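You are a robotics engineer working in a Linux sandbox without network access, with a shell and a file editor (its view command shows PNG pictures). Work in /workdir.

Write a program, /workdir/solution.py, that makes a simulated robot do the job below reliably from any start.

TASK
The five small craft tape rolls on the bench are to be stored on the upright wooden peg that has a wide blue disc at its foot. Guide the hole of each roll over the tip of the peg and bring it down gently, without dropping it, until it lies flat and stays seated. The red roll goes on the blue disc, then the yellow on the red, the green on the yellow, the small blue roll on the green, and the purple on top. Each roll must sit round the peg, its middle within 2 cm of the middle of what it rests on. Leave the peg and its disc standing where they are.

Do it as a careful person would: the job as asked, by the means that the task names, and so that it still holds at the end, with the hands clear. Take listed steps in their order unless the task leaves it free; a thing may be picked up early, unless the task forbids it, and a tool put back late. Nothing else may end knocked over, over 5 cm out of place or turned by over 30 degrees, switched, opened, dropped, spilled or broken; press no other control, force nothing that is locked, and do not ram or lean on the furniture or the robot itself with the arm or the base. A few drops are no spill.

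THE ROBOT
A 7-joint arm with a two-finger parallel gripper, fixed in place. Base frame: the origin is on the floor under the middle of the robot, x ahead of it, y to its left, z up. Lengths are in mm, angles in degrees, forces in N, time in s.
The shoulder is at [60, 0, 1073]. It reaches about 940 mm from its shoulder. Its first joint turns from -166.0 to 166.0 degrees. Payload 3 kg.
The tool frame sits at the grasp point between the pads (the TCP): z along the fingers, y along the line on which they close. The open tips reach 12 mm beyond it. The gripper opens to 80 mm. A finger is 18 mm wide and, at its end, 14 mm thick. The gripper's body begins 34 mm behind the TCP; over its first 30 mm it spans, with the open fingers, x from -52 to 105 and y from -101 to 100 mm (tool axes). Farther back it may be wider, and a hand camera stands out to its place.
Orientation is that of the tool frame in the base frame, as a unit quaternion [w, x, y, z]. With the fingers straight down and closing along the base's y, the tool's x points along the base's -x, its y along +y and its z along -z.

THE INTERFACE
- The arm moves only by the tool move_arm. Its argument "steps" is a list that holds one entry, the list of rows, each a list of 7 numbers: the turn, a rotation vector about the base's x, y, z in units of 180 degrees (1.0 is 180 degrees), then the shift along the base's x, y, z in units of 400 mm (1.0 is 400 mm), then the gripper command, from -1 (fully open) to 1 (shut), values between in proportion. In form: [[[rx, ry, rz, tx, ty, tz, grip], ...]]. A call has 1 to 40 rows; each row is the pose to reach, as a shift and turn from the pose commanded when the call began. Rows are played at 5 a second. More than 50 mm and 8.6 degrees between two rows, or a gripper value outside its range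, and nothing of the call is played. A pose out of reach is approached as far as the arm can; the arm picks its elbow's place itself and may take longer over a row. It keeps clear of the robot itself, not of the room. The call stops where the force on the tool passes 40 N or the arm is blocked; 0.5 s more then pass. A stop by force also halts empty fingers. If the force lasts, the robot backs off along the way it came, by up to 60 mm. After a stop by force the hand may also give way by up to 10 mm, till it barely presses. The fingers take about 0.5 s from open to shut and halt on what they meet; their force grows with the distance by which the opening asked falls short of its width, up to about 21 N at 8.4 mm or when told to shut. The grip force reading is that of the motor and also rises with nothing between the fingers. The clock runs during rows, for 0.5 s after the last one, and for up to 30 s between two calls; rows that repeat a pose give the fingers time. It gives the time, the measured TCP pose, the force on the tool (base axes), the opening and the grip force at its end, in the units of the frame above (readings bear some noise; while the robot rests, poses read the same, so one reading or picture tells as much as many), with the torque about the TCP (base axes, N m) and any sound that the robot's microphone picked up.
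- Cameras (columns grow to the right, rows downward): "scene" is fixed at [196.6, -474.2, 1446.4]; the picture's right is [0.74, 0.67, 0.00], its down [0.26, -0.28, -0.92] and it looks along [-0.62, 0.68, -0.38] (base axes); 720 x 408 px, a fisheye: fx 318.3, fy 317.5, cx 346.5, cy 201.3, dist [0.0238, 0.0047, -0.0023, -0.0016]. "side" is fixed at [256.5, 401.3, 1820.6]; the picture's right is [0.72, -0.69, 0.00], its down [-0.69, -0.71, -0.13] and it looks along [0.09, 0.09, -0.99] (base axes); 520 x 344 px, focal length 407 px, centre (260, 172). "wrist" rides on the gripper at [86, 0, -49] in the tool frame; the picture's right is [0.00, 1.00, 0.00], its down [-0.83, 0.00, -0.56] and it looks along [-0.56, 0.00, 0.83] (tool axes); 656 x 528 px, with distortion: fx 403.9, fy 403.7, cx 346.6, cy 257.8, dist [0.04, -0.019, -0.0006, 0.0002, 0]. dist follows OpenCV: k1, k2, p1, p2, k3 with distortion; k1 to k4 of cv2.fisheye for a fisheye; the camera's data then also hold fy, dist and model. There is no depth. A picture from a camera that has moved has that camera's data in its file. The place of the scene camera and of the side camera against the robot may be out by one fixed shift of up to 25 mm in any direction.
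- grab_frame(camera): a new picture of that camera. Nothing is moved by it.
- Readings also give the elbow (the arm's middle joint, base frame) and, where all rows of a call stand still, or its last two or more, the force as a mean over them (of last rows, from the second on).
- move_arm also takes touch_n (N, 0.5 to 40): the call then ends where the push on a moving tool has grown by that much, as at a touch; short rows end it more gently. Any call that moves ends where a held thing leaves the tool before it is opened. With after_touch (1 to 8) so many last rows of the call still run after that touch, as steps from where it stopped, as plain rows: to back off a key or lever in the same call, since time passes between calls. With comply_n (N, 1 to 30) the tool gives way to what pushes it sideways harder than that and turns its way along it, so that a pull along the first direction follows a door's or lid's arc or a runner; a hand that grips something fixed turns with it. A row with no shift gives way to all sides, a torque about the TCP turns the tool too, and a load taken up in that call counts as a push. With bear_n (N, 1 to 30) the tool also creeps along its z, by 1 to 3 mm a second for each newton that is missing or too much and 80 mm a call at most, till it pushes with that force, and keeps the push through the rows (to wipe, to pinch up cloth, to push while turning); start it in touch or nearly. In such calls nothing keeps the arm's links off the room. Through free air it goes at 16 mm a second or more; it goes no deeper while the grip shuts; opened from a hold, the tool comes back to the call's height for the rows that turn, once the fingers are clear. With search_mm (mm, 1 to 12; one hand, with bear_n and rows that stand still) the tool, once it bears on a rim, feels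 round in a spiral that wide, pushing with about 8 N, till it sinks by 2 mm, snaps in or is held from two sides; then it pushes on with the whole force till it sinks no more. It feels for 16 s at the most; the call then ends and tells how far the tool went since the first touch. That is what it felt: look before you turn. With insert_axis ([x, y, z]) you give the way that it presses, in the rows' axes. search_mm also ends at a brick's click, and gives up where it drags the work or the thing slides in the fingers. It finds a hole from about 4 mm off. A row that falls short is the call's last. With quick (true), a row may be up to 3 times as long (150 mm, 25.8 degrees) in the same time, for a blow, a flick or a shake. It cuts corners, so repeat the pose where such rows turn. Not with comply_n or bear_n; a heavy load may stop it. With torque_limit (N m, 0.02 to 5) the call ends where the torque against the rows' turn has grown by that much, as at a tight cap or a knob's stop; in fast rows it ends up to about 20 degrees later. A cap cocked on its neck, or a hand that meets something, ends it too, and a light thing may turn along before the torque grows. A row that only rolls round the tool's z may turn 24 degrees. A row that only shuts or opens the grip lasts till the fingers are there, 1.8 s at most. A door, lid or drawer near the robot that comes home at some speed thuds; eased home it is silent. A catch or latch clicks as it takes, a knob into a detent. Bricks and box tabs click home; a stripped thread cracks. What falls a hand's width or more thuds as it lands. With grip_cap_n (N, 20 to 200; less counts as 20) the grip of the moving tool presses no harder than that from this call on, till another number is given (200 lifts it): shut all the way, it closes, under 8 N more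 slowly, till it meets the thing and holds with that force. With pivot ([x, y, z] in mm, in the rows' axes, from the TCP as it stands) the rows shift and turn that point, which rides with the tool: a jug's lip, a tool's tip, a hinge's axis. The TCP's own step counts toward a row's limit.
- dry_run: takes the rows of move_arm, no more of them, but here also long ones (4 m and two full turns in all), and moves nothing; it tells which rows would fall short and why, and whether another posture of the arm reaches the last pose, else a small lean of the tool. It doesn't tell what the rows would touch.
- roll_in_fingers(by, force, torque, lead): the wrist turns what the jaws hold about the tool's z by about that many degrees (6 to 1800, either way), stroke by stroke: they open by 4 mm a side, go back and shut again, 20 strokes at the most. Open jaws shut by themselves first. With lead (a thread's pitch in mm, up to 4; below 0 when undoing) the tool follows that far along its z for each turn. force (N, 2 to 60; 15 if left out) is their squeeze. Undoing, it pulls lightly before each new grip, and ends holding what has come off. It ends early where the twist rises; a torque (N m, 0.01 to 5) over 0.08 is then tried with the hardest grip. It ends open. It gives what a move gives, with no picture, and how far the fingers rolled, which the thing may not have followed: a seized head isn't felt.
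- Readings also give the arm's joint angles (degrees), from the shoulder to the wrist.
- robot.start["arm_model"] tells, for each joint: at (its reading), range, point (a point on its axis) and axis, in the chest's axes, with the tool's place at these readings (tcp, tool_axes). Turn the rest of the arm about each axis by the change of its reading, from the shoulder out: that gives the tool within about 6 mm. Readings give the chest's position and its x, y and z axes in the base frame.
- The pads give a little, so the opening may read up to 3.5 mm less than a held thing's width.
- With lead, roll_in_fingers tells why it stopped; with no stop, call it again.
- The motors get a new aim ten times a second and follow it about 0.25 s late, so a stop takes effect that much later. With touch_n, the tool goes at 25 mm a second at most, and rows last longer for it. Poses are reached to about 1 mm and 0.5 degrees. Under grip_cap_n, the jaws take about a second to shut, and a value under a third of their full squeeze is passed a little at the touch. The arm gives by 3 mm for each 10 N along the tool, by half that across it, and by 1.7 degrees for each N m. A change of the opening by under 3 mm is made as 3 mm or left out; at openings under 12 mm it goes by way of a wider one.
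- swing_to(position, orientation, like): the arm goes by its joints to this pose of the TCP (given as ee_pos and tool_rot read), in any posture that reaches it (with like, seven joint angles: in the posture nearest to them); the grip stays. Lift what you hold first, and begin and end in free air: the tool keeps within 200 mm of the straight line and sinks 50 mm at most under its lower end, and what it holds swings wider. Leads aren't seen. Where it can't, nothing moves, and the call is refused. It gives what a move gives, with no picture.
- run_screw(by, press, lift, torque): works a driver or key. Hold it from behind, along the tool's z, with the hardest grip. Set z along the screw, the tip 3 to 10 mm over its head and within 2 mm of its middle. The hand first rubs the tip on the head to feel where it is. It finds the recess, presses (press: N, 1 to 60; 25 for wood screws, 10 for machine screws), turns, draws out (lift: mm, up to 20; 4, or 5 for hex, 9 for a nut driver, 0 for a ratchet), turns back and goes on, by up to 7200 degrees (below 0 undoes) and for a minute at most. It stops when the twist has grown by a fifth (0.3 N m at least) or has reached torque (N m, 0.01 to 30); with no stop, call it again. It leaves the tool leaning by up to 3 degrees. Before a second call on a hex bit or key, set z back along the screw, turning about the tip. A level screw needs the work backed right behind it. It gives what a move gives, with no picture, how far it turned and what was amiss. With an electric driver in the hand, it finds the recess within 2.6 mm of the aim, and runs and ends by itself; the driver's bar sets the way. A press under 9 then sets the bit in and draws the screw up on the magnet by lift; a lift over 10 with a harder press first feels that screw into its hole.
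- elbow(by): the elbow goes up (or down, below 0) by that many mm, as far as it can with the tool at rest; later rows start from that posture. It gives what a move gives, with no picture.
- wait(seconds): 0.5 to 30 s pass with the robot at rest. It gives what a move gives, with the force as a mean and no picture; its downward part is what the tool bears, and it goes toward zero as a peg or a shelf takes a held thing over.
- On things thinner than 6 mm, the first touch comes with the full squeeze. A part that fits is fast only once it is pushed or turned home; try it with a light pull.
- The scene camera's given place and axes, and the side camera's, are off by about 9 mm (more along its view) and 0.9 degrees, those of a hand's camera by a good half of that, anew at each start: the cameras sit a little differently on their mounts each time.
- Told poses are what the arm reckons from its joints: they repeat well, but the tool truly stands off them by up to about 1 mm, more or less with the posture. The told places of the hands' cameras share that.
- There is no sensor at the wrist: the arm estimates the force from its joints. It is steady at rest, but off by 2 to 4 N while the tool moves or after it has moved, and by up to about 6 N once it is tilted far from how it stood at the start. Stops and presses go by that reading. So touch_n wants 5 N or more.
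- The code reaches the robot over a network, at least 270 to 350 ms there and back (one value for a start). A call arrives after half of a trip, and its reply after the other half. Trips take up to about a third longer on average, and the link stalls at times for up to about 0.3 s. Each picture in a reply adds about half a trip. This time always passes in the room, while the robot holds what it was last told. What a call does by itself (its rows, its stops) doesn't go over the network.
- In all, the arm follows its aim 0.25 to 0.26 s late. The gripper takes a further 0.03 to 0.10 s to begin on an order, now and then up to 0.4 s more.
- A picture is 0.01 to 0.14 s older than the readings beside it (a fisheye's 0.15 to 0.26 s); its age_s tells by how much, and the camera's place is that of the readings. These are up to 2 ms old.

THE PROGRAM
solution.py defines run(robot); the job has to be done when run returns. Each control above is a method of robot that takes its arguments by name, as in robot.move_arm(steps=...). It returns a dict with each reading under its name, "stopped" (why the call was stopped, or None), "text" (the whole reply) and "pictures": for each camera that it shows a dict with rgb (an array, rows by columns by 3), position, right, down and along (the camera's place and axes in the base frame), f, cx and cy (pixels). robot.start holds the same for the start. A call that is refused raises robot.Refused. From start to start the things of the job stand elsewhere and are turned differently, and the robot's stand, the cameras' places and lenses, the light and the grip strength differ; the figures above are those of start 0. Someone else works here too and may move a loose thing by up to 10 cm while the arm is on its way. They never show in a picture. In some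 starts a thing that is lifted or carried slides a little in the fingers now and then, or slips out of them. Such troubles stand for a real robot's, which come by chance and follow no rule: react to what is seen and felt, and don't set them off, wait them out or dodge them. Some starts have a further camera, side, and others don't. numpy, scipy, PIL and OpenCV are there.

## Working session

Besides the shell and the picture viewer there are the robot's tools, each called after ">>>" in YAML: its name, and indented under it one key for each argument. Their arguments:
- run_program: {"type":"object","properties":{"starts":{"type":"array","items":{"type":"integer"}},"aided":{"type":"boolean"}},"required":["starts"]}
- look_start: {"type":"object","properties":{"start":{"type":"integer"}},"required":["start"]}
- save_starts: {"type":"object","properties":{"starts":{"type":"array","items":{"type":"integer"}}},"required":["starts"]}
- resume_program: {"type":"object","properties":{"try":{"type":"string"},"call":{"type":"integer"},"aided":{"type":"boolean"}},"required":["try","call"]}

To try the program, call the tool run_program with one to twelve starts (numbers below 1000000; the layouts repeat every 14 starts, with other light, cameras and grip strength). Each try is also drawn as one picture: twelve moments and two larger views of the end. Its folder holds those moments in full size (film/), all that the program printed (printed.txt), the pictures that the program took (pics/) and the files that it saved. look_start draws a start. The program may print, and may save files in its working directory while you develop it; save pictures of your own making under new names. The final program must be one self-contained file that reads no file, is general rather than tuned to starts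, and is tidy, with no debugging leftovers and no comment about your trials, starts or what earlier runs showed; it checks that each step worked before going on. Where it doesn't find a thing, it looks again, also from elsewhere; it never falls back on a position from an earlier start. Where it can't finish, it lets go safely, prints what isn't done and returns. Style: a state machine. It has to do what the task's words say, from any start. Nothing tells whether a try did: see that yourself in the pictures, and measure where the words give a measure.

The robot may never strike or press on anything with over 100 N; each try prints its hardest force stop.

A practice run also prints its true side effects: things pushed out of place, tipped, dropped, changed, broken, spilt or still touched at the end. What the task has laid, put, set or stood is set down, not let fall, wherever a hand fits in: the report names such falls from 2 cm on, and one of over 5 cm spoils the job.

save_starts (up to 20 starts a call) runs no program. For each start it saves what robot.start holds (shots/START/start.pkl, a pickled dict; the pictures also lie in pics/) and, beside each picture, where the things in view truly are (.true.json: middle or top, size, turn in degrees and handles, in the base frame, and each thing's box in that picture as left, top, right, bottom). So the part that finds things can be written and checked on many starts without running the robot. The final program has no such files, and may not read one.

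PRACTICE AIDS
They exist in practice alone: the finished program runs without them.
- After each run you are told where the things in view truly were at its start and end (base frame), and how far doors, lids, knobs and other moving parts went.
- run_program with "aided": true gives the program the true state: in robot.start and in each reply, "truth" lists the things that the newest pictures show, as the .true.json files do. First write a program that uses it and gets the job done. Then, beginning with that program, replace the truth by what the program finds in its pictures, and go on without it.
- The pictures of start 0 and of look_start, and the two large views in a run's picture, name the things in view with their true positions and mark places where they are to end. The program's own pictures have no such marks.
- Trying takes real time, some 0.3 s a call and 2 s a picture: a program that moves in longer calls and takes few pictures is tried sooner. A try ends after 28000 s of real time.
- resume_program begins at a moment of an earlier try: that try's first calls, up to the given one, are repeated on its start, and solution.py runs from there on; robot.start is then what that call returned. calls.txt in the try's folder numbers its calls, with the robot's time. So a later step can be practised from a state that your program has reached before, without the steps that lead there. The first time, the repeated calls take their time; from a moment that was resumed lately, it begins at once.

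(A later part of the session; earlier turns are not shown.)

View /workdir/v/a.png

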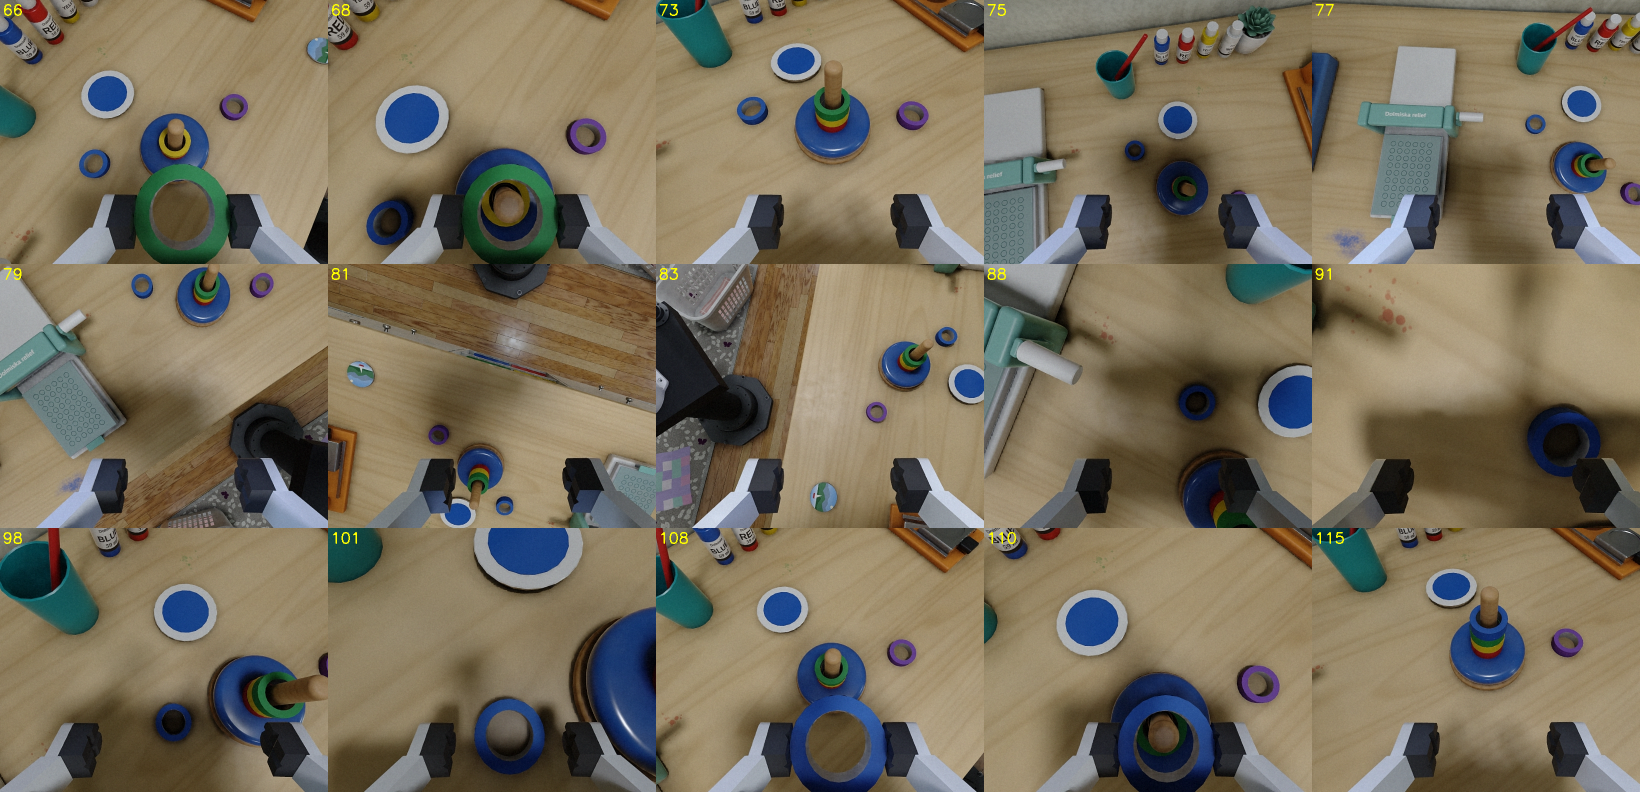

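>>> run_program:
  starts: [112]
  aided: true

```text
start 112: the program ran to its end; ended at 362 s after 145 calls; force stops 0; side effects: none; picture: runs/024_start112/film.png
truly, at the start (base frame, mm): craft tape roll middle [350.0, 562.0, 908.0], turned 145.0 degrees; blue ring middle [467.0, 636.0, 924.0], turned -135.0 degrees; craft tape roll middle [294.0, 703.0, 908.0], turned -53.0 degrees; craft tape roll middle [432.0, 376.0, 908.0], turned 150.0 degrees; craft tape roll middle [471.0, 767.0, 908.0], turned -139.0 degrees; craft tape roll middle [513.0, 519.0, 908.0], turned -107.0 degrees; stacking rings middle [467.0, 636.0, 967.0], turned -135.0 degrees; badge blank middle [587.0, 318.0, 902.0], turned -45.0 degrees
truly, at the end (base frame, mm): craft tape roll middle [467.0, 637.0, 942.0], turned 29.0 degrees; blue ring middle [467.0, 637.0, 924.0], turned -135.0 degrees; craft tape roll middle [467.0, 639.0, 957.0], turned 168.0 degrees; craft tape roll middle [467.0, 637.0, 972.0], turned -168.0 degrees; craft tape roll middle [467.0, 637.0, 987.0], turned 153.0 degrees; craft tape roll middle [466.0, 637.0, 1002.0], turned -78.0 degrees; stacking rings middle [467.0, 636.0, 967.0], turned -135.0 degrees; badge blank middle [587.0, 318.0, 902.0], turned -45.0 degrees; blue paint dish middle [587.0, 728.0, 906.0], turned -135.0 degrees; badge press die middle [761.0, 422.0, 922.0], slid to 0.0 (shut 0.0, open 80.0); badge press lever middle [821.0, 457.0, 1144.0], turned to -0.0 degrees (shut 0.0, open 60.0); badge press ram middle [820.0, 481.0, 965.0], slid to -0.0 (shut 0.0, open 25.0); badge press middle [802.0, 463.0, 975.0], turned -45.0 degrees; flat paint brush middle [596.0, 876.0, 987.0], turned -133.0 degrees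; acrylic paint bottle middle [811.0, 736.0, 947.0], turned -17.0 degrees; acrylic paint bottle middle [735.0, 813.0, 947.0], turned -36.0 degrees
truly, parts that move: badge press lever turns from 0 (shut) to 60 (open) degrees: -0 at the start, -0 to -0 on the way, -0 at the end; badge press die slides from 0 (shut) to 80 (open) mm: 0 at the start, 0 to 0 on the way, 0 at the end; badge press ram slides from 0 (shut) to 25 (open) mm: -0 at the start, -0 to -0 on the way, -0 at the end; embossing roller pattern flap turns from 0 (shut) to 110 (open) degrees: -0 at the start, -0 to -0 on the way, -0 at the end; embossing roller platform slides from 0 (shut) to 220 (open) mm: 0 at the start, 0 to 0 on the way, 0 at the end; embossing roller crank turns from 0 (shut) to 840 (open) degrees: 0 at the start, 0 to 0 on the way, 0 at the end; binding chest top drawer slides from 0 (shut) to 432 (open) mm: 0 at the start, 0 to 0 on the way, 0 at the end
Done: all five rolls are on the peg.
```

```bash
cd /workdir && grep -v 'find_\|pic$' runs/024_start112/dbg.txt | cut -c1-260 | awk 'length>0' | grep -n -B2 -A1 -i 'stop\|TOUCH\|force' | cut -c1-330 | head -90
```

```text
15-TAKE 0 swing -320 t50 sv3  TRUE [350.0, 562.0, 908.0] tilt 0 tool [-29.6  -0.8  31.2] 
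16-    #17 t=43 [351.8, 557.4, 950.7] w 54.1 q [68, 16, -9, 123, 91, 34, 59] F [-0.1, -1.8, 0.0] 
17:    #18 t=46 [351.1, 557.5, 914.3] w 54.1 q [66, 21, -8, 122, 96, 34, 53] F [-0.9, -2.8, 0.3] stopped in row 12: TOUCH
18-    #19 t=48 [351.8, 558.0, 915.4] w 54.1 q [66, 21, -8, 122, 96, 34, 54] F [-1.1, -2.1, -0.7] 
19:    #20 t=49 [351.7, 558.0, 915.3] w 43.2 q [66, 21, -8, 122, 96, 34, 54] F [-1.2, -2.0, -0.7] mean force: [-1.17, -2.06, -0.73]
20-CARRY 0 swing -320 t50 sv3 hold [-3.9 -0.   9.6] 50 TRUE [350.0, 562.0, 908.0] tilt 0 tool [-2.8 -0.8  8. ] 
--
27-THREAD 0 swing -70 t50 sv-6 hold [-3.5 -0.3  9.4] 51 TRUE [467.0, 637.0, 1051.0] tilt 0 tool [-3.6 -0.3  6.9] 
28-    #27 t=72 [463.9, 637.3, 966.0] w 43.2 q [62, 41, 8, 81, -63, 65, -68] F [0.1, -3.3, 3.0] 
29:    #28 t=74 [463.6, 637.7, 949.8] w 43.2 q [62, 43, 7, 81, -63, 65, -67] F [0.4, -4.1, 3.0] stopped in row 6: TOUCH
30-RELEASE 0 swing -70 t50 sv-6 hold [-3.5 -0.3  9.4] 51 TRUE [467.0, 637.0, 942.0] tilt 0 tool [-3.8 -0.1  7.7] 
31:    #29 t=76 [463.7, 637.6, 949.8] w 54.5 q [62, 43, 7, 81, -63, 65, -67] F [0.5, -4.1, 2.5] mean force: [0.52, -4.04, 2.47]
32-    #30 t=78 [463.6, 637.3, 1078.5] w 54.5 q [61, 34, 9, 77, -59, 72, -77] F [-1.0, -3.9, 2.3] 
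--
42-    #37 t=100 [297.3, 699.2, 951.8] w 54.5 q [68, 34, -4, 95, 71, 48, 69] F [-0.4, -0.9, -0.4] 
43-TAKE 1 swing -305 t50 sv3  TRUE [294.0, 703.0, 908.0] tilt 0 tool [-30.3  -0.4  32. ] 
44:    #39 t=102 [297.3, 699.2, 952.0] w 54.5 q [68, 34, -4, 95, 71, 48, 69] F [-0.5, -0.9, -0.5] mean force: [-0.48, -0.92, -0.52]
45:    #40 t=105 [296.6, 698.6, 914.6] w 54.1 q [67, 38, -3, 95, 73, 46, 66] F [0.0, -1.0, 0.2] stopped in row 12: TOUCH
46-    #41 t=107 [297.2, 700.2, 915.6] w 54.5 q [67, 38, -3, 94, 73, 46, 66] F [0.0, -0.2, -1.3] 
47:    #42 t=109 [297.2, 700.2, 915.6] w 43.2 q [67, 38, -3, 94, 73, 46, 66] F [0.0, -0.3, -1.2] mean force: [0.06, -0.21, -1.29]
48-CARRY 1 swing -305 t50 sv3 hold [-4.2 -0.   9.7] 50 TRUE [294.0, 703.0, 908.0] tilt 0 tool [-3.1 -0.9  8.1] 
--
55-THREAD 1 swing -70 t50 sv-6 hold [-4.1  0.3  9.7] 50 TRUE [467.0, 638.0, 1051.0] tilt 0 tool [-3.8  0.3  8. ] 
56-    #49 t=130 [463.8, 639.2, 968.1] w 43.2 q [60, 42, 10, 80, -64, 66, -68] F [0.8, -3.3, 3.0] 
57:    #50 t=132 [463.7, 639.3, 964.8] w 43.2 q [60, 42, 10, 80, -64, 66, -68] F [0.7, -3.8, 4.1] stopped in row 3: TOUCH
58-RELEASE 1 swing -70 t50 sv-6 hold [-4.1  0.3  9.7] 50 TRUE [467.0, 639.0, 957.0] tilt 0 tool [-3.8 -0.4  7.5] 
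59:    #51 t=134 [463.8, 639.3, 964.8] w 54.5 q [60, 42, 10, 80, -64, 66, -68] F [0.8, -3.9, 3.7] mean force: [0.81, -3.92, 3.71]
60-    #52 t=136 [463.5, 638.9, 1078.9] w 54.5 q [60, 35, 11, 76, -60, 72, -78] F [0.0, -3.2, 3.3] 
--
70-TAKE 2 swing -100 t50 sv-3  TRUE [432.0, 376.0, 908.0] tilt 0 tool [-31.1  -0.7  31. ] 
71-    #60 t=155 [429.0, 378.6, 951.6] w 54.5 q [53, 18, 7, 116, -48, 78, -40] F [0.3, -2.6, 2.5] 
72:    #61 t=158 [429.5, 378.9, 914.5] w 54.5 q [55, 22, 5, 116, -48, 75, -38] F [-0.3, -2.9, 3.3] stopped in row 12: TOUCH
73-    #62 t=160 [429.5, 378.8, 915.9] w 54.5 q [55, 22, 5, 117, -48, 75, -38] F [0.9, -3.0, 2.7] 
74:    #63 t=162 [429.6, 378.4, 915.7] w 42.6 q [55, 22, 5, 117, -48, 75, -38] F [1.2, -3.1, 2.7] mean force: [1.15, -3.06, 2.59]
75-CARRY 2 swing -100 t50 sv-3 hold [-4.3 -0.   9.5] 50 TRUE [432.0, 376.0, 908.0] tilt 0 tool [-3.8 -0.5  7.5] 
--
80-    #67 t=172 [463.0, 637.4, 1058.6] w 42.6 q [59, 36, 12, 78, -61, 72, -75] F [1.1, -3.3, 3.3] 
81-THREAD 2 swing -70 t50 sv-6 hold [-4.1 -0.3  9.5] 49 TRUE [467.0, 637.0, 1051.0] tilt 0 tool [-3.3 -0.5  7.9] 
82:    #69 t=178 [462.7, 637.3, 980.2] w 42.6 q [59, 40, 11, 81, -64, 67, -68] F [1.0, -4.4, 3.1] stopped in row 21: TOUCH
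83-RELEASE 2 swing -70 t50 sv-6 hold [-4.1 -0.3  9.5] 49 TRUE [467.0, 637.0, 972.0] tilt 0 tool [-3.6 -0.6  8.5] 
84:    #70 t=179 [462.8, 637.3, 980.2] w 53.8 q [59, 40, 11, 81, -64, 67, -69] F [1.0, -3.6, 2.1] mean force: [1.01, -3.66, 2.17]
85-    #71 t=182 [462.5, 637.2, 1078.6] w 53.8 q [59, 35, 12, 77, -60, 73, -77] F [0.7, -3.9, 2.8] 
--
123-TAKE 3 swing 5 t43 sv-6  TRUE [437.0, 815.0, 908.0] tilt 0 tool [-27.6   0.2  34.7] 
124-    #109 t=276 [435.6, 811.9, 952.3] w 53.8 q [62, 60, 6, 60, 1, 18, -189] F [0.7, -3.3, 1.2] 
125:    #110 t=280 [436.0, 811.4, 915.2] w 53.8 q [63, 63, 4, 59, 4, 15, -190] F [0.7, -2.3, 1.8] stopped in row 12: TOUCH
126-    #111 t=281 [434.8, 811.0, 916.0] w 53.8 q [63, 63, 4, 59, 4, 15, -190] F [0.5, -1.9, 2.3] 
127:    #112 t=283 [434.8, 811.1, 916.3] w 43.2 q [63, 63, 4, 59, 4, 15, -190] F [0.5, -1.8, 2.2] mean force: [0.5, -1.86, 2.29]
128-CARRY 3 swing 5 t43 sv-3 hold [-3.1  0.  10.7] 43 TRUE [436.0, 815.0, 908.0] tilt 0 tool [-2.7 -0.2  8.9] 
--
133-    #116 t=294 [462.6, 636.8, 1059.9] w 43.2 q [104, 39, -51, 92, -19, 39, -103] F [1.3, -3.8, 2.4] 
134-THREAD 3 swing -55 t47 sv30 hold [-3.1 -0.6 10.4] 44 TRUE [467.0, 637.0, 1051.0] tilt 4 tool [-3.5  0.   9.3] 
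135:    #118 t=300 [462.1, 636.2, 997.8] w 43.2 q [103, 44, -50, 95, -19, 33, -99] F [0.3, -4.3, 3.3] stopped in row 17: TOUCH
136-RELEASE 3 swing -55 t47 sv33 hold [-3.1 -0.6 10.4] 44 TRUE [467.0, 637.0, 988.0] tilt 4 tool [-3.8 -0.6 10.3] 
137:    #119 t=301 [462.1, 636.3, 997.8] w 54.1 q [103, 44, -50, 95, -19, 33, -99] F [0.5, -4.1, 3.0] mean force: [0.46, -4.15, 2.94]
138-    #120 t=304 [462.1, 636.1, 1079.0] w 54.1 q [103, 37, -50, 91, -20, 41, -104] F [0.6, -3.9, 2.2] 
--
155-TAKE 4 swing -325 t50 sv0  TRUE [513.0, 519.0, 908.0] tilt 0 tool [-30.7  -1.4  33.1] 
156-    #132 t=334 [512.6, 513.4, 952.4] w 54.1 q [44, 23, 4, 112, 88, 26, 66] F [0.3, -2.4, 1.3] 
157:    #133 t=337 [513.1, 513.4, 914.4] w 54.1 q [43, 28, 5, 111, 93, 25, 60] F [-0.7, -4.5, 2.1] stopped in row 12: TOUCH
158-    #134 t=339 [512.9, 513.9, 915.4] w 54.1 q [43, 28, 5, 111, 94, 26, 59] F [0.4, -3.6, 0.5] 
159:    #135 t=341 [512.7, 514.1, 915.5] w 42.9 q [43, 28, 5, 111, 93, 26, 59] F [0.7, -3.6, 0.9] mean force: [0.56, -3.55, 0.89]
160-CARRY 4 swing -325 t50 sv-3 hold [-4.   0.   9.4] 50 TRUE [513.0, 519.0, 908.0] tilt 0 tool [-2.6 -0.2  8.6] 
--
165-    #139 t=351 [468.4, 633.2, 1058.6] w 42.9 q [45, 29, 6, 90, 57, 50, 83] F [-0.8, -1.9, 1.2] 
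166-THREAD 4 swing -305 t50 sv-3 hold [-4.  -0.6  9.4] 50 TRUE [466.0, 637.0, 1051.0] tilt 0 tool [-3.  -0.8  8.3] 
167:    #141 t=355 [469.0, 632.5, 1009.9] w 42.9 q [46, 32, 5, 92, 61, 48, 78] F [0.5, -2.6, 1.8] stopped in row 15: TOUCH
168-RELEASE 4 swing -305 t50 sv-3 hold [-4.  -0.6  9.4] 50 TRUE [467.0, 637.0, 1002.0] tilt 0 tool [-2.9 -0.1  8.8] 
169:    #142 t=357 [468.8, 632.7, 1009.9] w 53.8 q [46, 32, 5, 92, 61, 48, 78] F [0.3, -2.2, 0.7] mean force: [0.31, -2.2, 0.78]
170-    #143 t=359 [469.0, 632.4, 1078.3] w 53.8 q [46, 27, 4, 90, 57, 52, 85] F [0.3, -1.7, -0.1] 
```

```bash
cd /workdir && grep -v 'find_\|pic$' runs/024_start112/dbg.txt | sed -n 86,123p | cut -c1-200; cat > solution.py <<'E'
def run(robot):
    print(robot.start["text"][:900])
E
```

```text
INSPECT 2 swing -70 t50 sv-6  TRUE [467.0, 637.0, 972.0] tilt 0 tool [-78.5  -1.   72.3] 
    #72 t=184 [326.9, 606.5, 1078.7] w 53.8 q [62, 13, 15, 113, -81, 56, -65] F [0.1, -4.2, 3.2] 
NEXT_ROLL 2 swing -54 t62 sv-3  TRUE [467.0, 637.0, 972.0] tilt 0 tool [-26.4  -0.2 176.8] 
PLAN 3 swing -54 t62 sv-3  TRUE [471.0, 767.0, 908.0] tilt 0 tool [ -67.5 -126.5  234.8] mount [-3.21  1.51  0.08  0.1   0.2   0.25] z 898.8 cpu 9
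LOOK_ROUND 3 swing -54 t62 sv-3  TRUE [471.0, 767.0, 908.0] tilt 0 tool [ -67.5 -126.5  234.8] 
    #74 t=188 [436.7, 674.7, 1268.8] w 53.8 q [47, 20, 20, 81, -41, 44, -131] F [0.6, -3.8, 1.1] 
    #76 t=191 [288.9, 738.6, 1268.1] w 53.8 q [55, 20, 26, 80, -44, 44, -130] F [0.7, -3.7, 2.3] 
    #78 t=194 [243.0, 656.9, 1268.5] w 53.8 q [64, 19, 24, 71, -37, 85, -102] F [0.5, -2.7, 1.3] 
    #80 t=200 [308.9, 462.4, 1268.2] w 53.8 q [54, 11, 10, 73, -1, 116, 1] F [0.3, -1.4, 0.0] 
    #82 t=204 [509.6, 396.3, 1268.2] w 53.8 q [36, 19, -12, 70, 45, 111, 70] F [-1.0, -0.9, -1.0] 
PLAN 3 swing -258 t45 sv6  TRUE [471.0, 767.0, 908.0] tilt 0 tool [-77.5 276.1 431.7] mount [-3.21  1.51  0.08  0.1   0.2   0.25] z 898.8 cpu 9
HOVER 3 swing -258 t45 sv6  TRUE [471.0, 767.0, 908.0] tilt 0 tool [-77.5 276.1 431.7] 
    #84 t=213 [429.4, 532.5, 1172.9] w 53.8 q [61, 42, 6, 43, -30, 120, -51] F [2.1, -2.1, 1.6] 
    #85 t=219 [426.7, 779.0, 1078.7] w 53.8 q [49, 58, 36, 42, -31, 61, -179] F [1.4, -0.4, 0.3] 
    swing_to like [55, 55, 20, 43, -15, 59, -183] swivel now -33
    #86 t=220 [426.5, 778.6, 1079.0] w 53.8 q [55, 55, 20, 43, -15, 59, -183] F [0.1, -1.5, 0.2] 
    swing_to like [64, 53, 0, 44, 4, 58, -189] swivel now -18
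    #87 t=222 [426.6, 778.6, 1078.8] w 53.8 q [63, 54, 2, 44, 2, 58, -188] F [0.1, -2.3, -0.2] 
APPROACH 3 swing 7 t25 sv0  TRUE [471.0, 767.0, 908.0] tilt 0 tool [-69.3  45.7 156.2] 
    #89 t=229 [425.4, 780.0, 984.3] w 79.9 q [63, 55, 3, 55, 1, 46, -188] F [0.1, -1.6, 0.6] 
    #90 t=231 [424.9, 781.1, 957.9] w 79.9 q [63, 56, 4, 56, 0, 43, -188] F [0.8, -1.4, 0.8] 
PLAN 3 swing 7 t25 sv-3  TRUE [437.0, 815.0, 908.0] tilt 0 tool [11.7  0.7 60.4] mount [-3.39  1.48  0.19  0.09  0.22  0.19] z 898.8 cpu 13
LOOK_ROUND 3 swing 7 t25 sv-3  TRUE [437.0, 815.0, 908.0] tilt 0 tool [11.7  0.7 60.4] 
    #92 t=235 [406.9, 722.4, 1268.8] w 79.9 q [80, 25, -17, 73, -20, 41, -142] F [1.5, -4.2, 1.3] 
    #94 t=238 [254.3, 777.6, 1269.3] w 79.9 q [89, 25, -13, 73, -23, 41, -140] F [0.2, -4.0, 1.5] 
    #96 t=242 [208.0, 665.0, 1269.1] w 79.9 q [100, 18, -19, 72, -22, 80, -109] F [1.6, -2.0, 2.1] 
    #98 t=247 [280.0, 476.5, 1269.0] w 79.9 q [94, 13, -35, 72, 6, 117, -5] F [1.2, 0.2, 0.8] 
    #100 t=252 [480.6, 429.5, 1269.5] w 79.9 q [66, 27, -51, 67, 60, 120, 65] F [-0.6, 0.3, -1.3] 
PLAN 3 swing -258 t45 sv24  TRUE [437.0, 815.0, 908.0] tilt 0 tool [-83.2 304.7 425.9] mount [-3.39  1.48  0.19  0.09  0.22  0.19] z 898.8 cpu 14
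HOVER 3 swing -258 t45 sv24  TRUE [437.0, 815.0, 908.0] tilt 0 tool [-83.2 304.7 425.9] 
    #102 t=259 [393.0, 523.9, 1171.8] w 79.9 q [86, 38, -29, 56, -20, 116, -59] F [0.9, -1.3, 2.4] 
    #103 t=264 [435.1, 810.7, 1079.1] w 79.9 q [54, 52, 20, 56, -16, 30, -180] F [1.0, -3.4, 1.4] 
    swing_to like [65, 51, 0, 56, 7, 30, -190] swivel now -15
    #104 t=265 [434.7, 811.3, 1079.2] w 79.9 q [63, 51, 3, 56, 4, 30, -189] F [0.4, -2.0, 0.6] 
APPROACH 3 swing 5 t43 sv-3  TRUE [437.0, 815.0, 908.0] tilt 0 tool [-113.3    1.2  128.4] 
    #106 t=272 [435.3, 811.6, 985.8] w 53.8 q [62, 57, 5, 60, 2, 21, -189] F [0.8, -3.3, 1.2] 
    #107 t=274 [435.7, 811.9, 952.2] w 53.8 q [62, 60, 6, 60, 1, 18, -189] F [0.7, -3.3, 1.1] 
TAKE 3 swing 5 t43 sv-6  TRUE [437.0, 815.0, 908.0] tilt 0 tool [-27.6   0.2  34.7] 
```

>>> resume_program:
  try: "023_start112"
  call: 93
  aided: true

```text
start 112: the program ran to its end; ended at 236 s after 0 calls; force stops 0; side effects: none; picture: runs/025_start112/film.png
truly, at the start (base frame, mm): craft tape roll middle [350.0, 562.0, 908.0], turned 145.0 degrees; blue ring middle [467.0, 636.0, 924.0], turned -135.0 degrees; craft tape roll middle [294.0, 703.0, 908.0], turned -53.0 degrees; craft tape roll middle [432.0, 376.0, 908.0], turned 150.0 degrees; craft tape roll middle [471.0, 767.0, 908.0], turned -139.0 degrees; craft tape roll middle [513.0, 519.0, 908.0], turned -107.0 degrees; stacking rings middle [467.0, 636.0, 967.0], turned -135.0 degrees; badge blank middle [587.0, 318.0, 902.0], turned -45.0 degrees
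truly, at the end (base frame, mm): craft tape roll middle [466.0, 637.0, 942.0], turned 29.0 degrees; blue ring middle [467.0, 637.0, 924.0], turned -135.0 degrees; craft tape roll middle [466.0, 637.0, 957.0], turned 168.0 degrees; craft tape roll middle [466.0, 637.0, 972.0], turned -168.0 degrees; craft tape roll middle [471.0, 767.0, 908.0], turned -139.0 degrees; craft tape roll middle [513.0, 519.0, 908.0], turned -107.0 degrees; stacking rings middle [467.0, 636.0, 967.0], turned -135.0 degrees; blue paint dish middle [587.0, 728.0, 906.0], turned -135.0 degrees; brush pot middle [580.0, 891.0, 948.0], turned -135.0 degrees; flat paint brush middle [596.0, 876.0, 987.0], turned -133.0 degrees; embossing roller crank middle [282.0, 934.0, 959.0], turned to 0.0 degrees (shut 0.0, open 840.0); embossing roller middle [269.0, 948.0, 945.0], turned -45.0 degrees; embossing roller platform middle [191.0, 870.0, 929.0], slid to 0.0 (shut 0.0, open 220.0); embossing roller pattern flap middle [189.0, 868.0, 938.0], turned to -0.0 degrees (shut 0.0, open 110.0); acrylic paint bottle middle [700.0, 856.0, 947.0], turned -45.0 degrees; acrylic paint bottle middle [735.0, 813.0, 947.0], turned -36.0 degrees
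truly, parts that move: badge press lever turns from 0 (shut) to 60 (open) degrees: -0 at the start, -0 to -0 on the way, -0 at the end; badge press die slides from 0 (shut) to 80 (open) mm: 0 at the start, 0 to 0 on the way, 0 at the end; badge press ram slides from 0 (shut) to 25 (open) mm: -0 at the start, -0 to -0 on the way, -0 at the end; embossing roller pattern flap turns from 0 (shut) to 110 (open) degrees: -0 at the start, -0 to -0 on the way, -0 at the end; embossing roller platform slides from 0 (shut) to 220 (open) mm: 0 at the start, 0 to 0 on the way, 0 at the end; embossing roller crank turns from 0 (shut) to 840 (open) degrees: 0 at the start, 0 to 0 on the way, 0 at the end; binding chest top drawer slides from 0 (shut) to 432 (open) mm: 0 at the start, 0 to 0 on the way, 0 at the end
clock: 235.3
ee_pos: [424.4, 779.5, 921.9]
tool_rot: [-0.129, 0.79, 0.572, 0.178]
contact_force: [1.5, -2.5, 0.6]
wrist_torque: [-0.05, 0.09, 0.06]
gripper_width: 79.9
finger_force: 0.2
joint angles: [62.2, 58.3, 4.0, 58.2, 0.2, 38.4, -188.3]
elbow: [199.9, 279.1, 1169.1]
joints allow a turn about the tool's z of: [320.0, -30.0]
chest position: [0.0, -0.1, 1073.1]
chest axes: [[1.0, 0.0, 0.0], [0.0, 1.0, 0.0], [0.0, 0.0, 1.0]]
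```

>>> resume_program:
  try: "023_start112"
  call: 94

```text
start 112: the program ran to its end; ended at 239 s after 0 calls; force stops 0; side effects: none; picture: runs/026_start112/film.png
truly, at the start (base frame, mm): craft tape roll middle [350.0, 562.0, 908.0], turned 145.0 degrees; blue ring middle [467.0, 636.0, 924.0], turned -135.0 degrees; craft tape roll middle [294.0, 703.0, 908.0], turned -53.0 degrees; craft tape roll middle [432.0, 376.0, 908.0], turned 150.0 degrees; craft tape roll middle [471.0, 767.0, 908.0], turned -139.0 degrees; craft tape roll middle [513.0, 519.0, 908.0], turned -107.0 degrees; stacking rings middle [467.0, 636.0, 967.0], turned -135.0 degrees; badge blank middle [587.0, 318.0, 902.0], turned -45.0 degrees
truly, at the end (base frame, mm): craft tape roll middle [466.0, 637.0, 942.0], turned 29.0 degrees; blue ring middle [467.0, 637.0, 924.0], turned -135.0 degrees; craft tape roll middle [466.0, 637.0, 957.0], turned 168.0 degrees; craft tape roll middle [466.0, 637.0, 972.0], turned -168.0 degrees; craft tape roll middle [433.0, 738.0, 908.0], turned -132.0 degrees; craft tape roll middle [513.0, 519.0, 908.0], turned -107.0 degrees; stacking rings middle [467.0, 636.0, 967.0], turned -135.0 degrees; blue paint dish middle [587.0, 728.0, 906.0], turned -135.0 degrees; embossing roller crank middle [282.0, 934.0, 959.0], turned to 0.0 degrees (shut 0.0, open 840.0); embossing roller platform middle [191.0, 870.0, 929.0], slid to 0.0 (shut 0.0, open 220.0); embossing roller pattern flap middle [189.0, 868.0, 938.0], turned to -0.0 degrees (shut 0.0, open 110.0); embossing roller middle [269.0, 948.0, 945.0], turned -45.0 degrees; brush pot middle [580.0, 891.0, 948.0], turned -135.0 degrees; flat paint brush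 middle [596.0, 876.0, 987.0], turned -133.0 degrees; card stock pack middle [316.0, 718.0, 634.0], turned -45.0 degrees; card stock pack middle [316.0, 718.0, 622.0], turned -45.0 degrees
truly, parts that move: embossing roller crank turns from 0 (shut) to 840 (open) degrees: 0 at the start, 0 to 0 on the way, 0 at the end; embossing roller platform slides from 0 (shut) to 220 (open) mm: 0 at the start, 0 to 0 on the way, 0 at the end; embossing roller pattern flap turns from 0 (shut) to 110 (open) degrees: -0 at the start, -0 to -0 on the way, -0 at the end
clock: 238.8
ee_pos: [385.3, 748.8, 922.0]
tool_rot: [-0.129, 0.79, 0.572, 0.178]
contact_force: [1.2, -2.4, 0.4]
wrist_torque: [0.05, 0.09, 0.0]
gripper_width: 79.9
finger_force: 0.2
joint angles: [64.7, 47.2, 2.1, 78.3, 1.9, 29.2, -187.4]
elbow: [179.9, 262.1, 1227.1]
joints allow a turn about the tool's z of: [330.0, -40.0]
chest position: [0.0, -0.1, 1073.1]
chest axes: [[1.0, 0.0, 0.0], [0.0, 1.0, 0.0], [0.0, 0.0, 1.0]]
```

>>> resume_program:
  try: "023_start112"
  call: 111

```text
start 112: the program ran to its end; ended at 280 s after 0 calls; force stops 0; side effects: washi is still touched; picture: runs/027_start112/film.png
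truly, at the start (base frame, mm): craft tape roll middle [350.0, 562.0, 908.0], turned 145.0 degrees; blue ring middle [467.0, 636.0, 924.0], turned -135.0 degrees; craft tape roll middle [294.0, 703.0, 908.0], turned -53.0 degrees; craft tape roll middle [432.0, 376.0, 908.0], turned 150.0 degrees; craft tape roll middle [471.0, 767.0, 908.0], turned -139.0 degrees; craft tape roll middle [513.0, 519.0, 908.0], turned -107.0 degrees; stacking rings middle [467.0, 636.0, 967.0], turned -135.0 degrees; badge blank middle [587.0, 318.0, 902.0], turned -45.0 degrees
truly, at the end (base frame, mm): craft tape roll middle [466.0, 637.0, 942.0], turned 29.0 degrees; blue ring middle [467.0, 637.0, 924.0], turned -135.0 degrees; craft tape roll middle [467.0, 637.0, 957.0], turned 168.0 degrees; craft tape roll middle [467.0, 637.0, 972.0], turned -168.0 degrees; craft tape roll middle [467.0, 636.0, 988.0], turned -133.0 degrees; craft tape roll middle [513.0, 519.0, 908.0], turned -107.0 degrees; stacking rings middle [467.0, 636.0, 967.0], turned -135.0 degrees; blue paint dish middle [587.0, 728.0, 906.0], turned -135.0 degrees; flat paint brush middle [596.0, 876.0, 987.0], turned -133.0 degrees; brush pot middle [580.0, 891.0, 948.0], turned -135.0 degrees; acrylic paint bottle middle [700.0, 856.0, 947.0], turned -45.0 degrees; acrylic paint bottle middle [735.0, 813.0, 947.0], turned -36.0 degrees; acrylic paint bottle middle [778.0, 778.0, 947.0], turned -27.0 degrees; embossing roller crank middle [282.0, 934.0, 959.0], turned to 0.0 degrees (shut 0.0, open 840.0); badge blank middle [587.0, 318.0, 902.0], turned -45.0 degrees; embossing roller pattern flap middle [189.0, 868.0, 938.0], turned to -0.0 degrees (shut 0.0, open 110.0)
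truly, parts that move: embossing roller crank turns from 0 (shut) to 840 (open) degrees: 0 at the start, 0 to 0 on the way, 0 at the end; embossing roller platform slides from 0 (shut) to 220 (open) mm: 0 at the start, 0 to 0 on the way, 0 at the end; embossing roller pattern flap turns from 0 (shut) to 110 (open) degrees: -0 at the start, -0 to -0 on the way, -0 at the end
clock: 280.0
ee_pos: [463.4, 636.1, 996.4]
tool_rot: [-0.009, 0.914, 0.017, 0.406]
contact_force: [1.3, -3.7, 3.8]
wrist_torque: [-0.03, 0.33, 0.14]
gripper_width: 43.2
finger_force: 44.1
joint angles: [65.4, 32.8, -1.8, 91.2, -60.2, 47.6, -78.5]
elbow: [161.9, 218.1, 1294.1]
joints allow a turn about the tool's z of: [260.0, -130.0]
chest position: [0.0, -0.1, 1073.1]
chest axes: [[1.0, 0.0, 0.0], [0.0, 1.0, 0.0], [0.0, 0.0, 1.0]]
stopped in row 18: the force on the tool changed by as much as was asked; the commanded pose now lies on the row's line, as far along as the tool got
```

```bash
cd /workdir && cat runs/*/dbg.txt | grep -o 'stopped.*' | sed 's/[0-9]\+/N/g' | cut -c1-200 | sort | uniq -c | sort -rn | head; python3 - <<'E'
def d(r):
    L=[l.split() for l in open(f'/workdir/runs/{r}/calls.txt')];t=[0]+[float(l[1]) for l in L]
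    return [(int(l[0]),round(b-a,1),l[3][0]) for l,a,b in zip(L,t,t[1:])]
a,b,c=d('023_start112'),d('024_start112'),d('023_start1400')
for x,y in list(zip(a,b))[:91]+list(zip(a[-29:],b[-29:])):
    if abs(x[1]-y[1])>0.35 or x[2]!=y[2]: print(x,y)
print(a[83:116]);print(c[80:116])
E
sed -n 140,200p <(grep -v 'find_\|pic$' runs/024_start112/dbg.txt) | cut -c1-170
```

```text
    508 stopped in row N: TOUCH
(107, 2.2, 'm') (117, 0.4, 'g')
(108, 0.4, 'g') (118, 5.0, 'm')
(109, 3.6, 'm') (119, 1.7, 'm')
(110, 0.3, 'g') (120, 2.3, 'm')
(111, 5.2, 'm') (121, 2.3, 'm')
(112, 1.7, 'm') (122, 0.3, 'g')
(113, 2.3, 'm') (123, 5.8, 'm')
(114, 2.3, 'm') (124, 5.3, 'm')
(115, 0.3, 'g') (125, 1.6, 's')
(116, 5.7, 'm') (126, 1.6, 's')
(117, 5.3, 'm') (127, 2.6, 's')
[(84, 8.5, 'm'), (85, 5.5, 'm'), (86, 1.5, 's'), (87, 1.6, 's'), (88, 0.4, 'g'), (89, 6.2, 'm'), (90, 2.2, 'm'), (91, 0.3, 'g'), (92, 2.4, 'm'), (93, 2.6, 'm'), (94, 3.5, 'm'), (95, 4.5, 'm'), (96, 1.7, 's'), (97, 1.6, 's'), (98, 0.4, 'g'), (99, 5.9, 'm'), (100, 2.5, 'm'), (101, 0.4, 'g'), (102, 2.5, 'm'), (103, 3.3, 'm'), (104, 1.6, 'm'), (105, 1.9, 'm'), (106, 3.2, 'm'), (107, 2.2, 'm'), (108, 0.4, 'g'), (109, 3.6, 'm'), (110, 0.3, 'g'), (111, 5.2, 'm'), (112, 1.7, 'm'), (113, 2.3, 'm'), (114, 2.3, 'm'), (115, 0.3, 'g'), (116, 5.7, 'm')]
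[(81, 4.6, 'm'), (82, 0.4, 'g'), (83, 8.8, 'm'), (84, 5.3, 'm'), (85, 1.9, 's'), (86, 0.4, 'g'), (87, 6.4, 'm'), (88, 2.1, 'm'), (89, 0.3, 'g'), (90, 2.4, 'm'), (91, 2.6, 'm'), (92, 3.6, 'm'), (93, 4.6, 'm'), (94, 1.7, 's'), (95, 1.7, 's'), (96, 0.5, 'g'), (97, 6.0, 'm'), (98, 2.4, 'm'), (99, 0.4, 'g'), (100, 2.7, 'm'), (101, 3.3, 'm'), (102, 1.7, 'm'), (103, 1.9, 'm'), (104, 3.4, 'm'), (105, 2.1, 'm'), (106, 0.4, 'g'), (107, 3.4, 'm'), (108, 0.4, 'g'), (109, 5.2, 'm'), (110, 1.8, 'm'), (111, 2.3, 'm'), (112, 2.3, 'm'), (113, 0.4, 'g'), (114, 5.7, 'm'), (115, 5.3, 'm'), (116, 0.4, 'g')]
    #121 t=306 [328.3, 606.2, 1078.9] w 54.1 q [140, 33, -75, 116, -48, 31, -78] F [0.4, -4.4, 3.7] 
NEXT_ROLL 3 swing -54 t62 sv33  TRUE [467.0, 637.0, 987.0] tilt 0 tool [-13.7  -0.4 168.7] 
PLAN 4 swing -54 t62 sv33  TRUE [513.0, 519.0, 908.0] tilt 0 tool [-74.1 124.7 223.4] mount [-3.43  1.35  0.09  0.07  0.23  0.19] z 899.0 cpu 17
HOVER 4 swing -54 t62 sv33  TRUE [513.0, 519.0, 908.0] tilt 0 tool [-74.1 124.7 223.4] 
    #123 t=312 [338.0, 433.2, 1079.1] w 54.1 q [95, 55, -69, 69, 32, 140, -22] F [-1.1, 0.9, 1.6] 
    #124 t=317 [513.4, 515.1, 1079.6] w 54.1 q [114, 50, -88, 112, 105, 70, 86] F [-0.3, -3.9, 0.7] 
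    swing_to like [111, 35, -78, 112, 95, 57, 84] swivel now 54
    #125 t=319 [512.9, 515.4, 1079.1] w 54.1 q [109, 32, -74, 112, 92, 54, 84] F [-0.1, -3.5, 0.2] 
    swing_to like [98, 21, -58, 112, 84, 43, 84] swivel now 33
    #126 t=320 [512.8, 515.7, 1079.7] w 54.1 q [95, 19, -54, 112, 82, 42, 85] F [-0.1, -2.4, 1.2] 
    swing_to like [47, 12, 0, 113, 69, 30, 88] swivel now 15
    #127 t=323 [512.7, 515.9, 1078.7] w 54.1 q [47, 12, -1, 113, 69, 30, 88] F [-0.7, -2.5, 0.8] 
APPROACH 4 swing -325 t50 sv0  TRUE [513.0, 519.0, 908.0] tilt 0 tool [-128.8   -0.3  112.1] 
    #129 t=329 [513.6, 513.6, 986.4] w 54.1 q [45, 20, 2, 113, 83, 27, 72] F [-0.3, -2.4, -0.3] 
    #130 t=332 [513.8, 513.4, 952.8] w 54.1 q [44, 23, 4, 112, 88, 26, 66] F [0.8, -2.7, 1.3] 
TAKE 4 swing -325 t50 sv0  TRUE [513.0, 519.0, 908.0] tilt 0 tool [-30.7  -1.4  33.1] 
    #132 t=334 [512.6, 513.4, 952.4] w 54.1 q [44, 23, 4, 112, 88, 26, 66] F [0.3, -2.4, 1.3] 
    #133 t=337 [513.1, 513.4, 914.4] w 54.1 q [43, 28, 5, 111, 93, 25, 60] F [-0.7, -4.5, 2.1] stopped in row 12: TOUCH
    #134 t=339 [512.9, 513.9, 915.4] w 54.1 q [43, 28, 5, 111, 94, 26, 59] F [0.4, -3.6, 0.5] 
    #135 t=341 [512.7, 514.1, 915.5] w 42.9 q [43, 28, 5, 111, 93, 26, 59] F [0.7, -3.6, 0.9] mean force: [0.56, -3.55, 0.89]
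CARRY 4 swing -325 t50 sv-3 hold [-4.   0.   9.4] 50 TRUE [513.0, 519.0, 908.0] tilt 0 tool [-2.6 -0.2  8.6] 
    #136 t=344 [512.6, 513.2, 1078.8] w 42.9 q [44, 12, 2, 113, 69, 30, 87] F [-0.2, -3.5, 0.2] 
    #137 t=347 [496.4, 564.0, 1138.4] w 42.9 q [41, 19, 3, 93, 55, 60, 85] F [0.2, -2.3, 0.5] 
SIGHT 4 swing -300 t50 sv0 hold [-4.   0.   9.4] 50 TRUE [494.0, 568.0, 1130.0] tilt 0 tool [-3.5 -0.7  8.9] 
ALIGN 4 swing -300 t50 sv0 hold [-4.  -0.6  9.4] 50 TRUE [494.0, 568.0, 1130.0] tilt 0 tool [-3.5 -0.7  8.9] 
    #139 t=351 [468.4, 633.2, 1058.6] w 42.9 q [45, 29, 6, 90, 57, 50, 83] F [-0.8, -1.9, 1.2] 
THREAD 4 swing -305 t50 sv-3 hold [-4.  -0.6  9.4] 50 TRUE [466.0, 637.0, 1051.0] tilt 0 tool [-3.  -0.8  8.3] 
    #141 t=355 [469.0, 632.5, 1009.9] w 42.9 q [46, 32, 5, 92, 61, 48, 78] F [0.5, -2.6, 1.8] stopped in row 15: TOUCH
RELEASE 4 swing -305 t50 sv-3 hold [-4.  -0.6  9.4] 50 TRUE [467.0, 637.0, 1002.0] tilt 0 tool [-2.9 -0.1  8.8] 
    #142 t=357 [468.8, 632.7, 1009.9] w 53.8 q [46, 32, 5, 92, 61, 48, 78] F [0.3, -2.2, 0.7] mean force: [0.31, -2.2, 0.78]
    #143 t=359 [469.0, 632.4, 1078.3] w 53.8 q [46, 27, 4, 90, 57, 52, 85] F [0.3, -1.7, -0.1] 
INSPECT 4 swing -305 t50 sv-3  TRUE [466.0, 637.0, 1002.0] tilt 0 tool [-55.3  -0.9  52.8] 
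    #144 t=361 [497.1, 497.4, 1078.7] w 53.8 q [35, 12, 4, 113, 78, 53, 65] F [-0.9, -2.2, 0.9] 
NEXT_ROLL 4 swing -306 t62 sv0  TRUE [466.0, 637.0, 1002.0] tilt 0 tool [ -0.3   0.4 162.3] 
FINISH 5 swing -306 t62 sv0   mount [-3.48  1.05  0.1   0.04  0.23  0.22] z 898.9 cpu 18
```

```bash
cd /workdir && cat > solution.py <<'E'
def run(robot):
    s=robot.start
    print(s["ee_pos"],s["contact_force"],s["stopped"])
E
```

```text
(no output)
```

>>> resume_program:
  try: "023_start112"
  call: 103

```text
start 112: the program ran to its end; ended at 262 s after 0 calls; force stops 0; side effects: none; picture: runs/028_start112/film.png
truly, at the start (base frame, mm): craft tape roll middle [350.0, 562.0, 908.0], turned 145.0 degrees; blue ring middle [467.0, 636.0, 924.0], turned -135.0 degrees; craft tape roll middle [294.0, 703.0, 908.0], turned -53.0 degrees; craft tape roll middle [432.0, 376.0, 908.0], turned 150.0 degrees; craft tape roll middle [471.0, 767.0, 908.0], turned -139.0 degrees; craft tape roll middle [513.0, 519.0, 908.0], turned -107.0 degrees; stacking rings middle [467.0, 636.0, 967.0], turned -135.0 degrees; badge blank middle [587.0, 318.0, 902.0], turned -45.0 degrees
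truly, at the end (base frame, mm): craft tape roll middle [466.0, 637.0, 942.0], turned 29.0 degrees; blue ring middle [467.0, 637.0, 924.0], turned -135.0 degrees; craft tape roll middle [466.0, 637.0, 957.0], turned 168.0 degrees; craft tape roll middle [466.0, 637.0, 972.0], turned -168.0 degrees; craft tape roll middle [433.0, 738.0, 908.0], turned -132.0 degrees; craft tape roll middle [513.0, 519.0, 908.0], turned -107.0 degrees; stacking rings middle [467.0, 636.0, 967.0], turned -135.0 degrees; blue paint dish middle [587.0, 728.0, 906.0], turned -135.0 degrees; brush pot middle [580.0, 891.0, 948.0], turned -135.0 degrees; flat paint brush middle [596.0, 876.0, 987.0], turned -133.0 degrees; embossing roller crank middle [282.0, 934.0, 959.0], turned to 0.0 degrees (shut 0.0, open 840.0); embossing roller middle [269.0, 948.0, 945.0], turned -45.0 degrees; embossing roller platform middle [191.0, 870.0, 929.0], slid to 0.0 (shut 0.0, open 220.0); embossing roller pattern flap middle [189.0, 868.0, 938.0], turned to -0.0 degrees (shut 0.0, open 110.0); acrylic paint bottle middle [700.0, 856.0, 947.0], turned -45.0 degrees; card stock pack middle [316.0, 718.0, 634.0], turned -45.0 degrees
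truly, parts that move: embossing roller crank turns from 0 (shut) to 840 (open) degrees: 0 at the start, 0 to 0 on the way, 0 at the end; embossing roller platform slides from 0 (shut) to 220 (open) mm: 0 at the start, 0 to 0 on the way, 0 at the end; embossing roller pattern flap turns from 0 (shut) to 110 (open) degrees: -0 at the start, -0 to -0 on the way, -0 at the end
[427.9, 739.4, 914.8] [1.3, -4.8, 3.6] stopped in row 12: the force on the tool changed by as much as was asked; the commanded pose now lies on the row's line, as far along as the tool got
```

>>> resume_program:
  try: "023_start112"
  call: 123

```text
start 112: the program ran to its end; ended at 312 s after 0 calls; force stops 1, the hardest at 40 N; side effects: none; picture: runs/029_start112/film.png
truly, at the start (base frame, mm): craft tape roll middle [350.0, 562.0, 908.0], turned 145.0 degrees; blue ring middle [467.0, 636.0, 924.0], turned -135.0 degrees; craft tape roll middle [294.0, 703.0, 908.0], turned -53.0 degrees; craft tape roll middle [432.0, 376.0, 908.0], turned 150.0 degrees; craft tape roll middle [471.0, 767.0, 908.0], turned -139.0 degrees; craft tape roll middle [513.0, 519.0, 908.0], turned -107.0 degrees; stacking rings middle [467.0, 636.0, 967.0], turned -135.0 degrees; badge blank middle [587.0, 318.0, 902.0], turned -45.0 degrees
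truly, at the end (base frame, mm): craft tape roll middle [466.0, 637.0, 942.0], turned 29.0 degrees; blue ring middle [467.0, 637.0, 924.0], turned -135.0 degrees; craft tape roll middle [467.0, 637.0, 957.0], turned 168.0 degrees; craft tape roll middle [467.0, 637.0, 972.0], turned -168.0 degrees; craft tape roll middle [466.0, 636.0, 987.0], turned -133.0 degrees; craft tape roll middle [513.0, 519.0, 908.0], turned -107.0 degrees; stacking rings middle [467.0, 636.0, 967.0], turned -135.0 degrees; badge blank middle [587.0, 318.0, 902.0], turned -45.0 degrees; blue paint dish middle [587.0, 728.0, 906.0], turned -135.0 degrees; badge press die middle [761.0, 422.0, 922.0], slid to 0.0 (shut 0.0, open 80.0); garden plan pages middle [430.0, 560.0, 616.0], turned -46.0 degrees; badge press ram middle [820.0, 481.0, 965.0], slid to -0.0 (shut 0.0, open 25.0); badge press middle [802.0, 463.0, 975.0], turned -45.0 degrees; acrylic paint bottle middle [811.0, 736.0, 947.0], turned -17.0 degrees; acrylic paint bottle middle [735.0, 813.0, 947.0], turned -36.0 degrees; acrylic paint bottle middle [778.0, 778.0, 947.0], turned -27.0 degrees
truly, parts that move: embossing roller crank turns from 0 (shut) to 840 (open) degrees: 0 at the start, 0 to 0 on the way, 0 at the end; embossing roller pattern flap turns from 0 (shut) to 110 (open) degrees: -0 at the start, -0 to -0 on the way, -0 at the end; embossing roller platform slides from 0 (shut) to 220 (open) mm: 0 at the start, 0 to 0 on the way, 0 at the end; badge press die slides from 0 (shut) to 80 (open) mm: 0 at the start, 0 to 0 on the way, 0 at the end; badge press lever turns from 0 (shut) to 60 (open) degrees: -0 at the start, -0 to -0 on the way, -0 at the end; badge press ram slides from 0 (shut) to 25 (open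) mm: -0 at the start, -0 to -0 on the way, -0 at the end
[511.9, 514.1, 914.8] [0.2, -2.4, 1.2] stopped in row 11: the force on the tool passed its limit at 40 N (the readings are from after the stop); the commanded pose is now the measured one
```

>>> resume_program:
  try: "023_start112"
  call: 18

```text
start 112: the program ran to its end; ended at 46 s after 0 calls; force stops 0; side effects: none; picture: runs/030_start112/film.png
truly, at the start (base frame, mm): craft tape roll middle [350.0, 562.0, 908.0], turned 145.0 degrees; blue ring middle [467.0, 636.0, 924.0], turned -135.0 degrees; craft tape roll middle [294.0, 703.0, 908.0], turned -53.0 degrees; craft tape roll middle [432.0, 376.0, 908.0], turned 150.0 degrees; craft tape roll middle [471.0, 767.0, 908.0], turned -139.0 degrees; craft tape roll middle [513.0, 519.0, 908.0], turned -107.0 degrees; stacking rings middle [467.0, 636.0, 967.0], turned -135.0 degrees; badge blank middle [587.0, 318.0, 902.0], turned -45.0 degrees
truly, at the end (base frame, mm): craft tape roll middle [350.0, 562.0, 908.0], turned 145.0 degrees; blue ring middle [467.0, 636.0, 924.0], turned -135.0 degrees; craft tape roll middle [294.0, 703.0, 908.0], turned -53.0 degrees; craft tape roll middle [432.0, 376.0, 908.0], turned 150.0 degrees; craft tape roll middle [471.0, 767.0, 908.0], turned -139.0 degrees; craft tape roll middle [513.0, 519.0, 908.0], turned -107.0 degrees; stacking rings middle [467.0, 636.0, 967.0], turned -135.0 degrees; blue paint dish middle [587.0, 728.0, 906.0], turned -135.0 degrees; garden plan pages middle [430.0, 560.0, 616.0], turned -46.0 degrees; card stock pack middle [316.0, 718.0, 634.0], turned -45.0 degrees; card stock pack middle [316.0, 718.0, 622.0], turned -45.0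 degrees; badge blank middle [587.0, 318.0, 902.0], turned -45.0 degrees; embossing roller pattern flap middle [189.0, 868.0, 938.0], turned to -0.0 degrees (shut 0.0, open 110.0); embossing roller platform middle [191.0, 870.0, 929.0], slid to 0.0 (shut 0.0, open 220.0); embossing roller crank middle [282.0, 934.0, 959.0], turned to 0.0 degrees (shut 0.0, open 840.0); embossing roller middle [269.0, 948.0, 945.0], turned -45.0 degrees
truly, parts that move: badge press lever turns from 0 (shut) to 60 (open) degrees: -0 at the start, -0 to -0 on the way, -0 at the end; badge press die slides from 0 (shut) to 80 (open) mm: 0 at the start, 0 to 0 on the way, 0 at the end; badge press ram slides from 0 (shut) to 25 (open) mm: -0 at the start, -0 to -0 on the way, -0 at the end; embossing roller pattern flap turns from 0 (shut) to 110 (open) degrees: -0 at the start, -0 to -0 on the way, -0 at the end; embossing roller platform slides from 0 (shut) to 220 (open) mm: 0 at the start, 0 to 0 on the way, 0 at the end; embossing roller crank turns from 0 (shut) to 840 (open) degrees: 0 at the start, 0 to 0 on the way, 0 at the end
[351.8, 558.4, 914.4] [-0.9, -1.7, -0.5] stopped in row 12: the force on the tool changed by as much as was asked; the commanded pose now lies on the row's line, as far along as the tool got
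```

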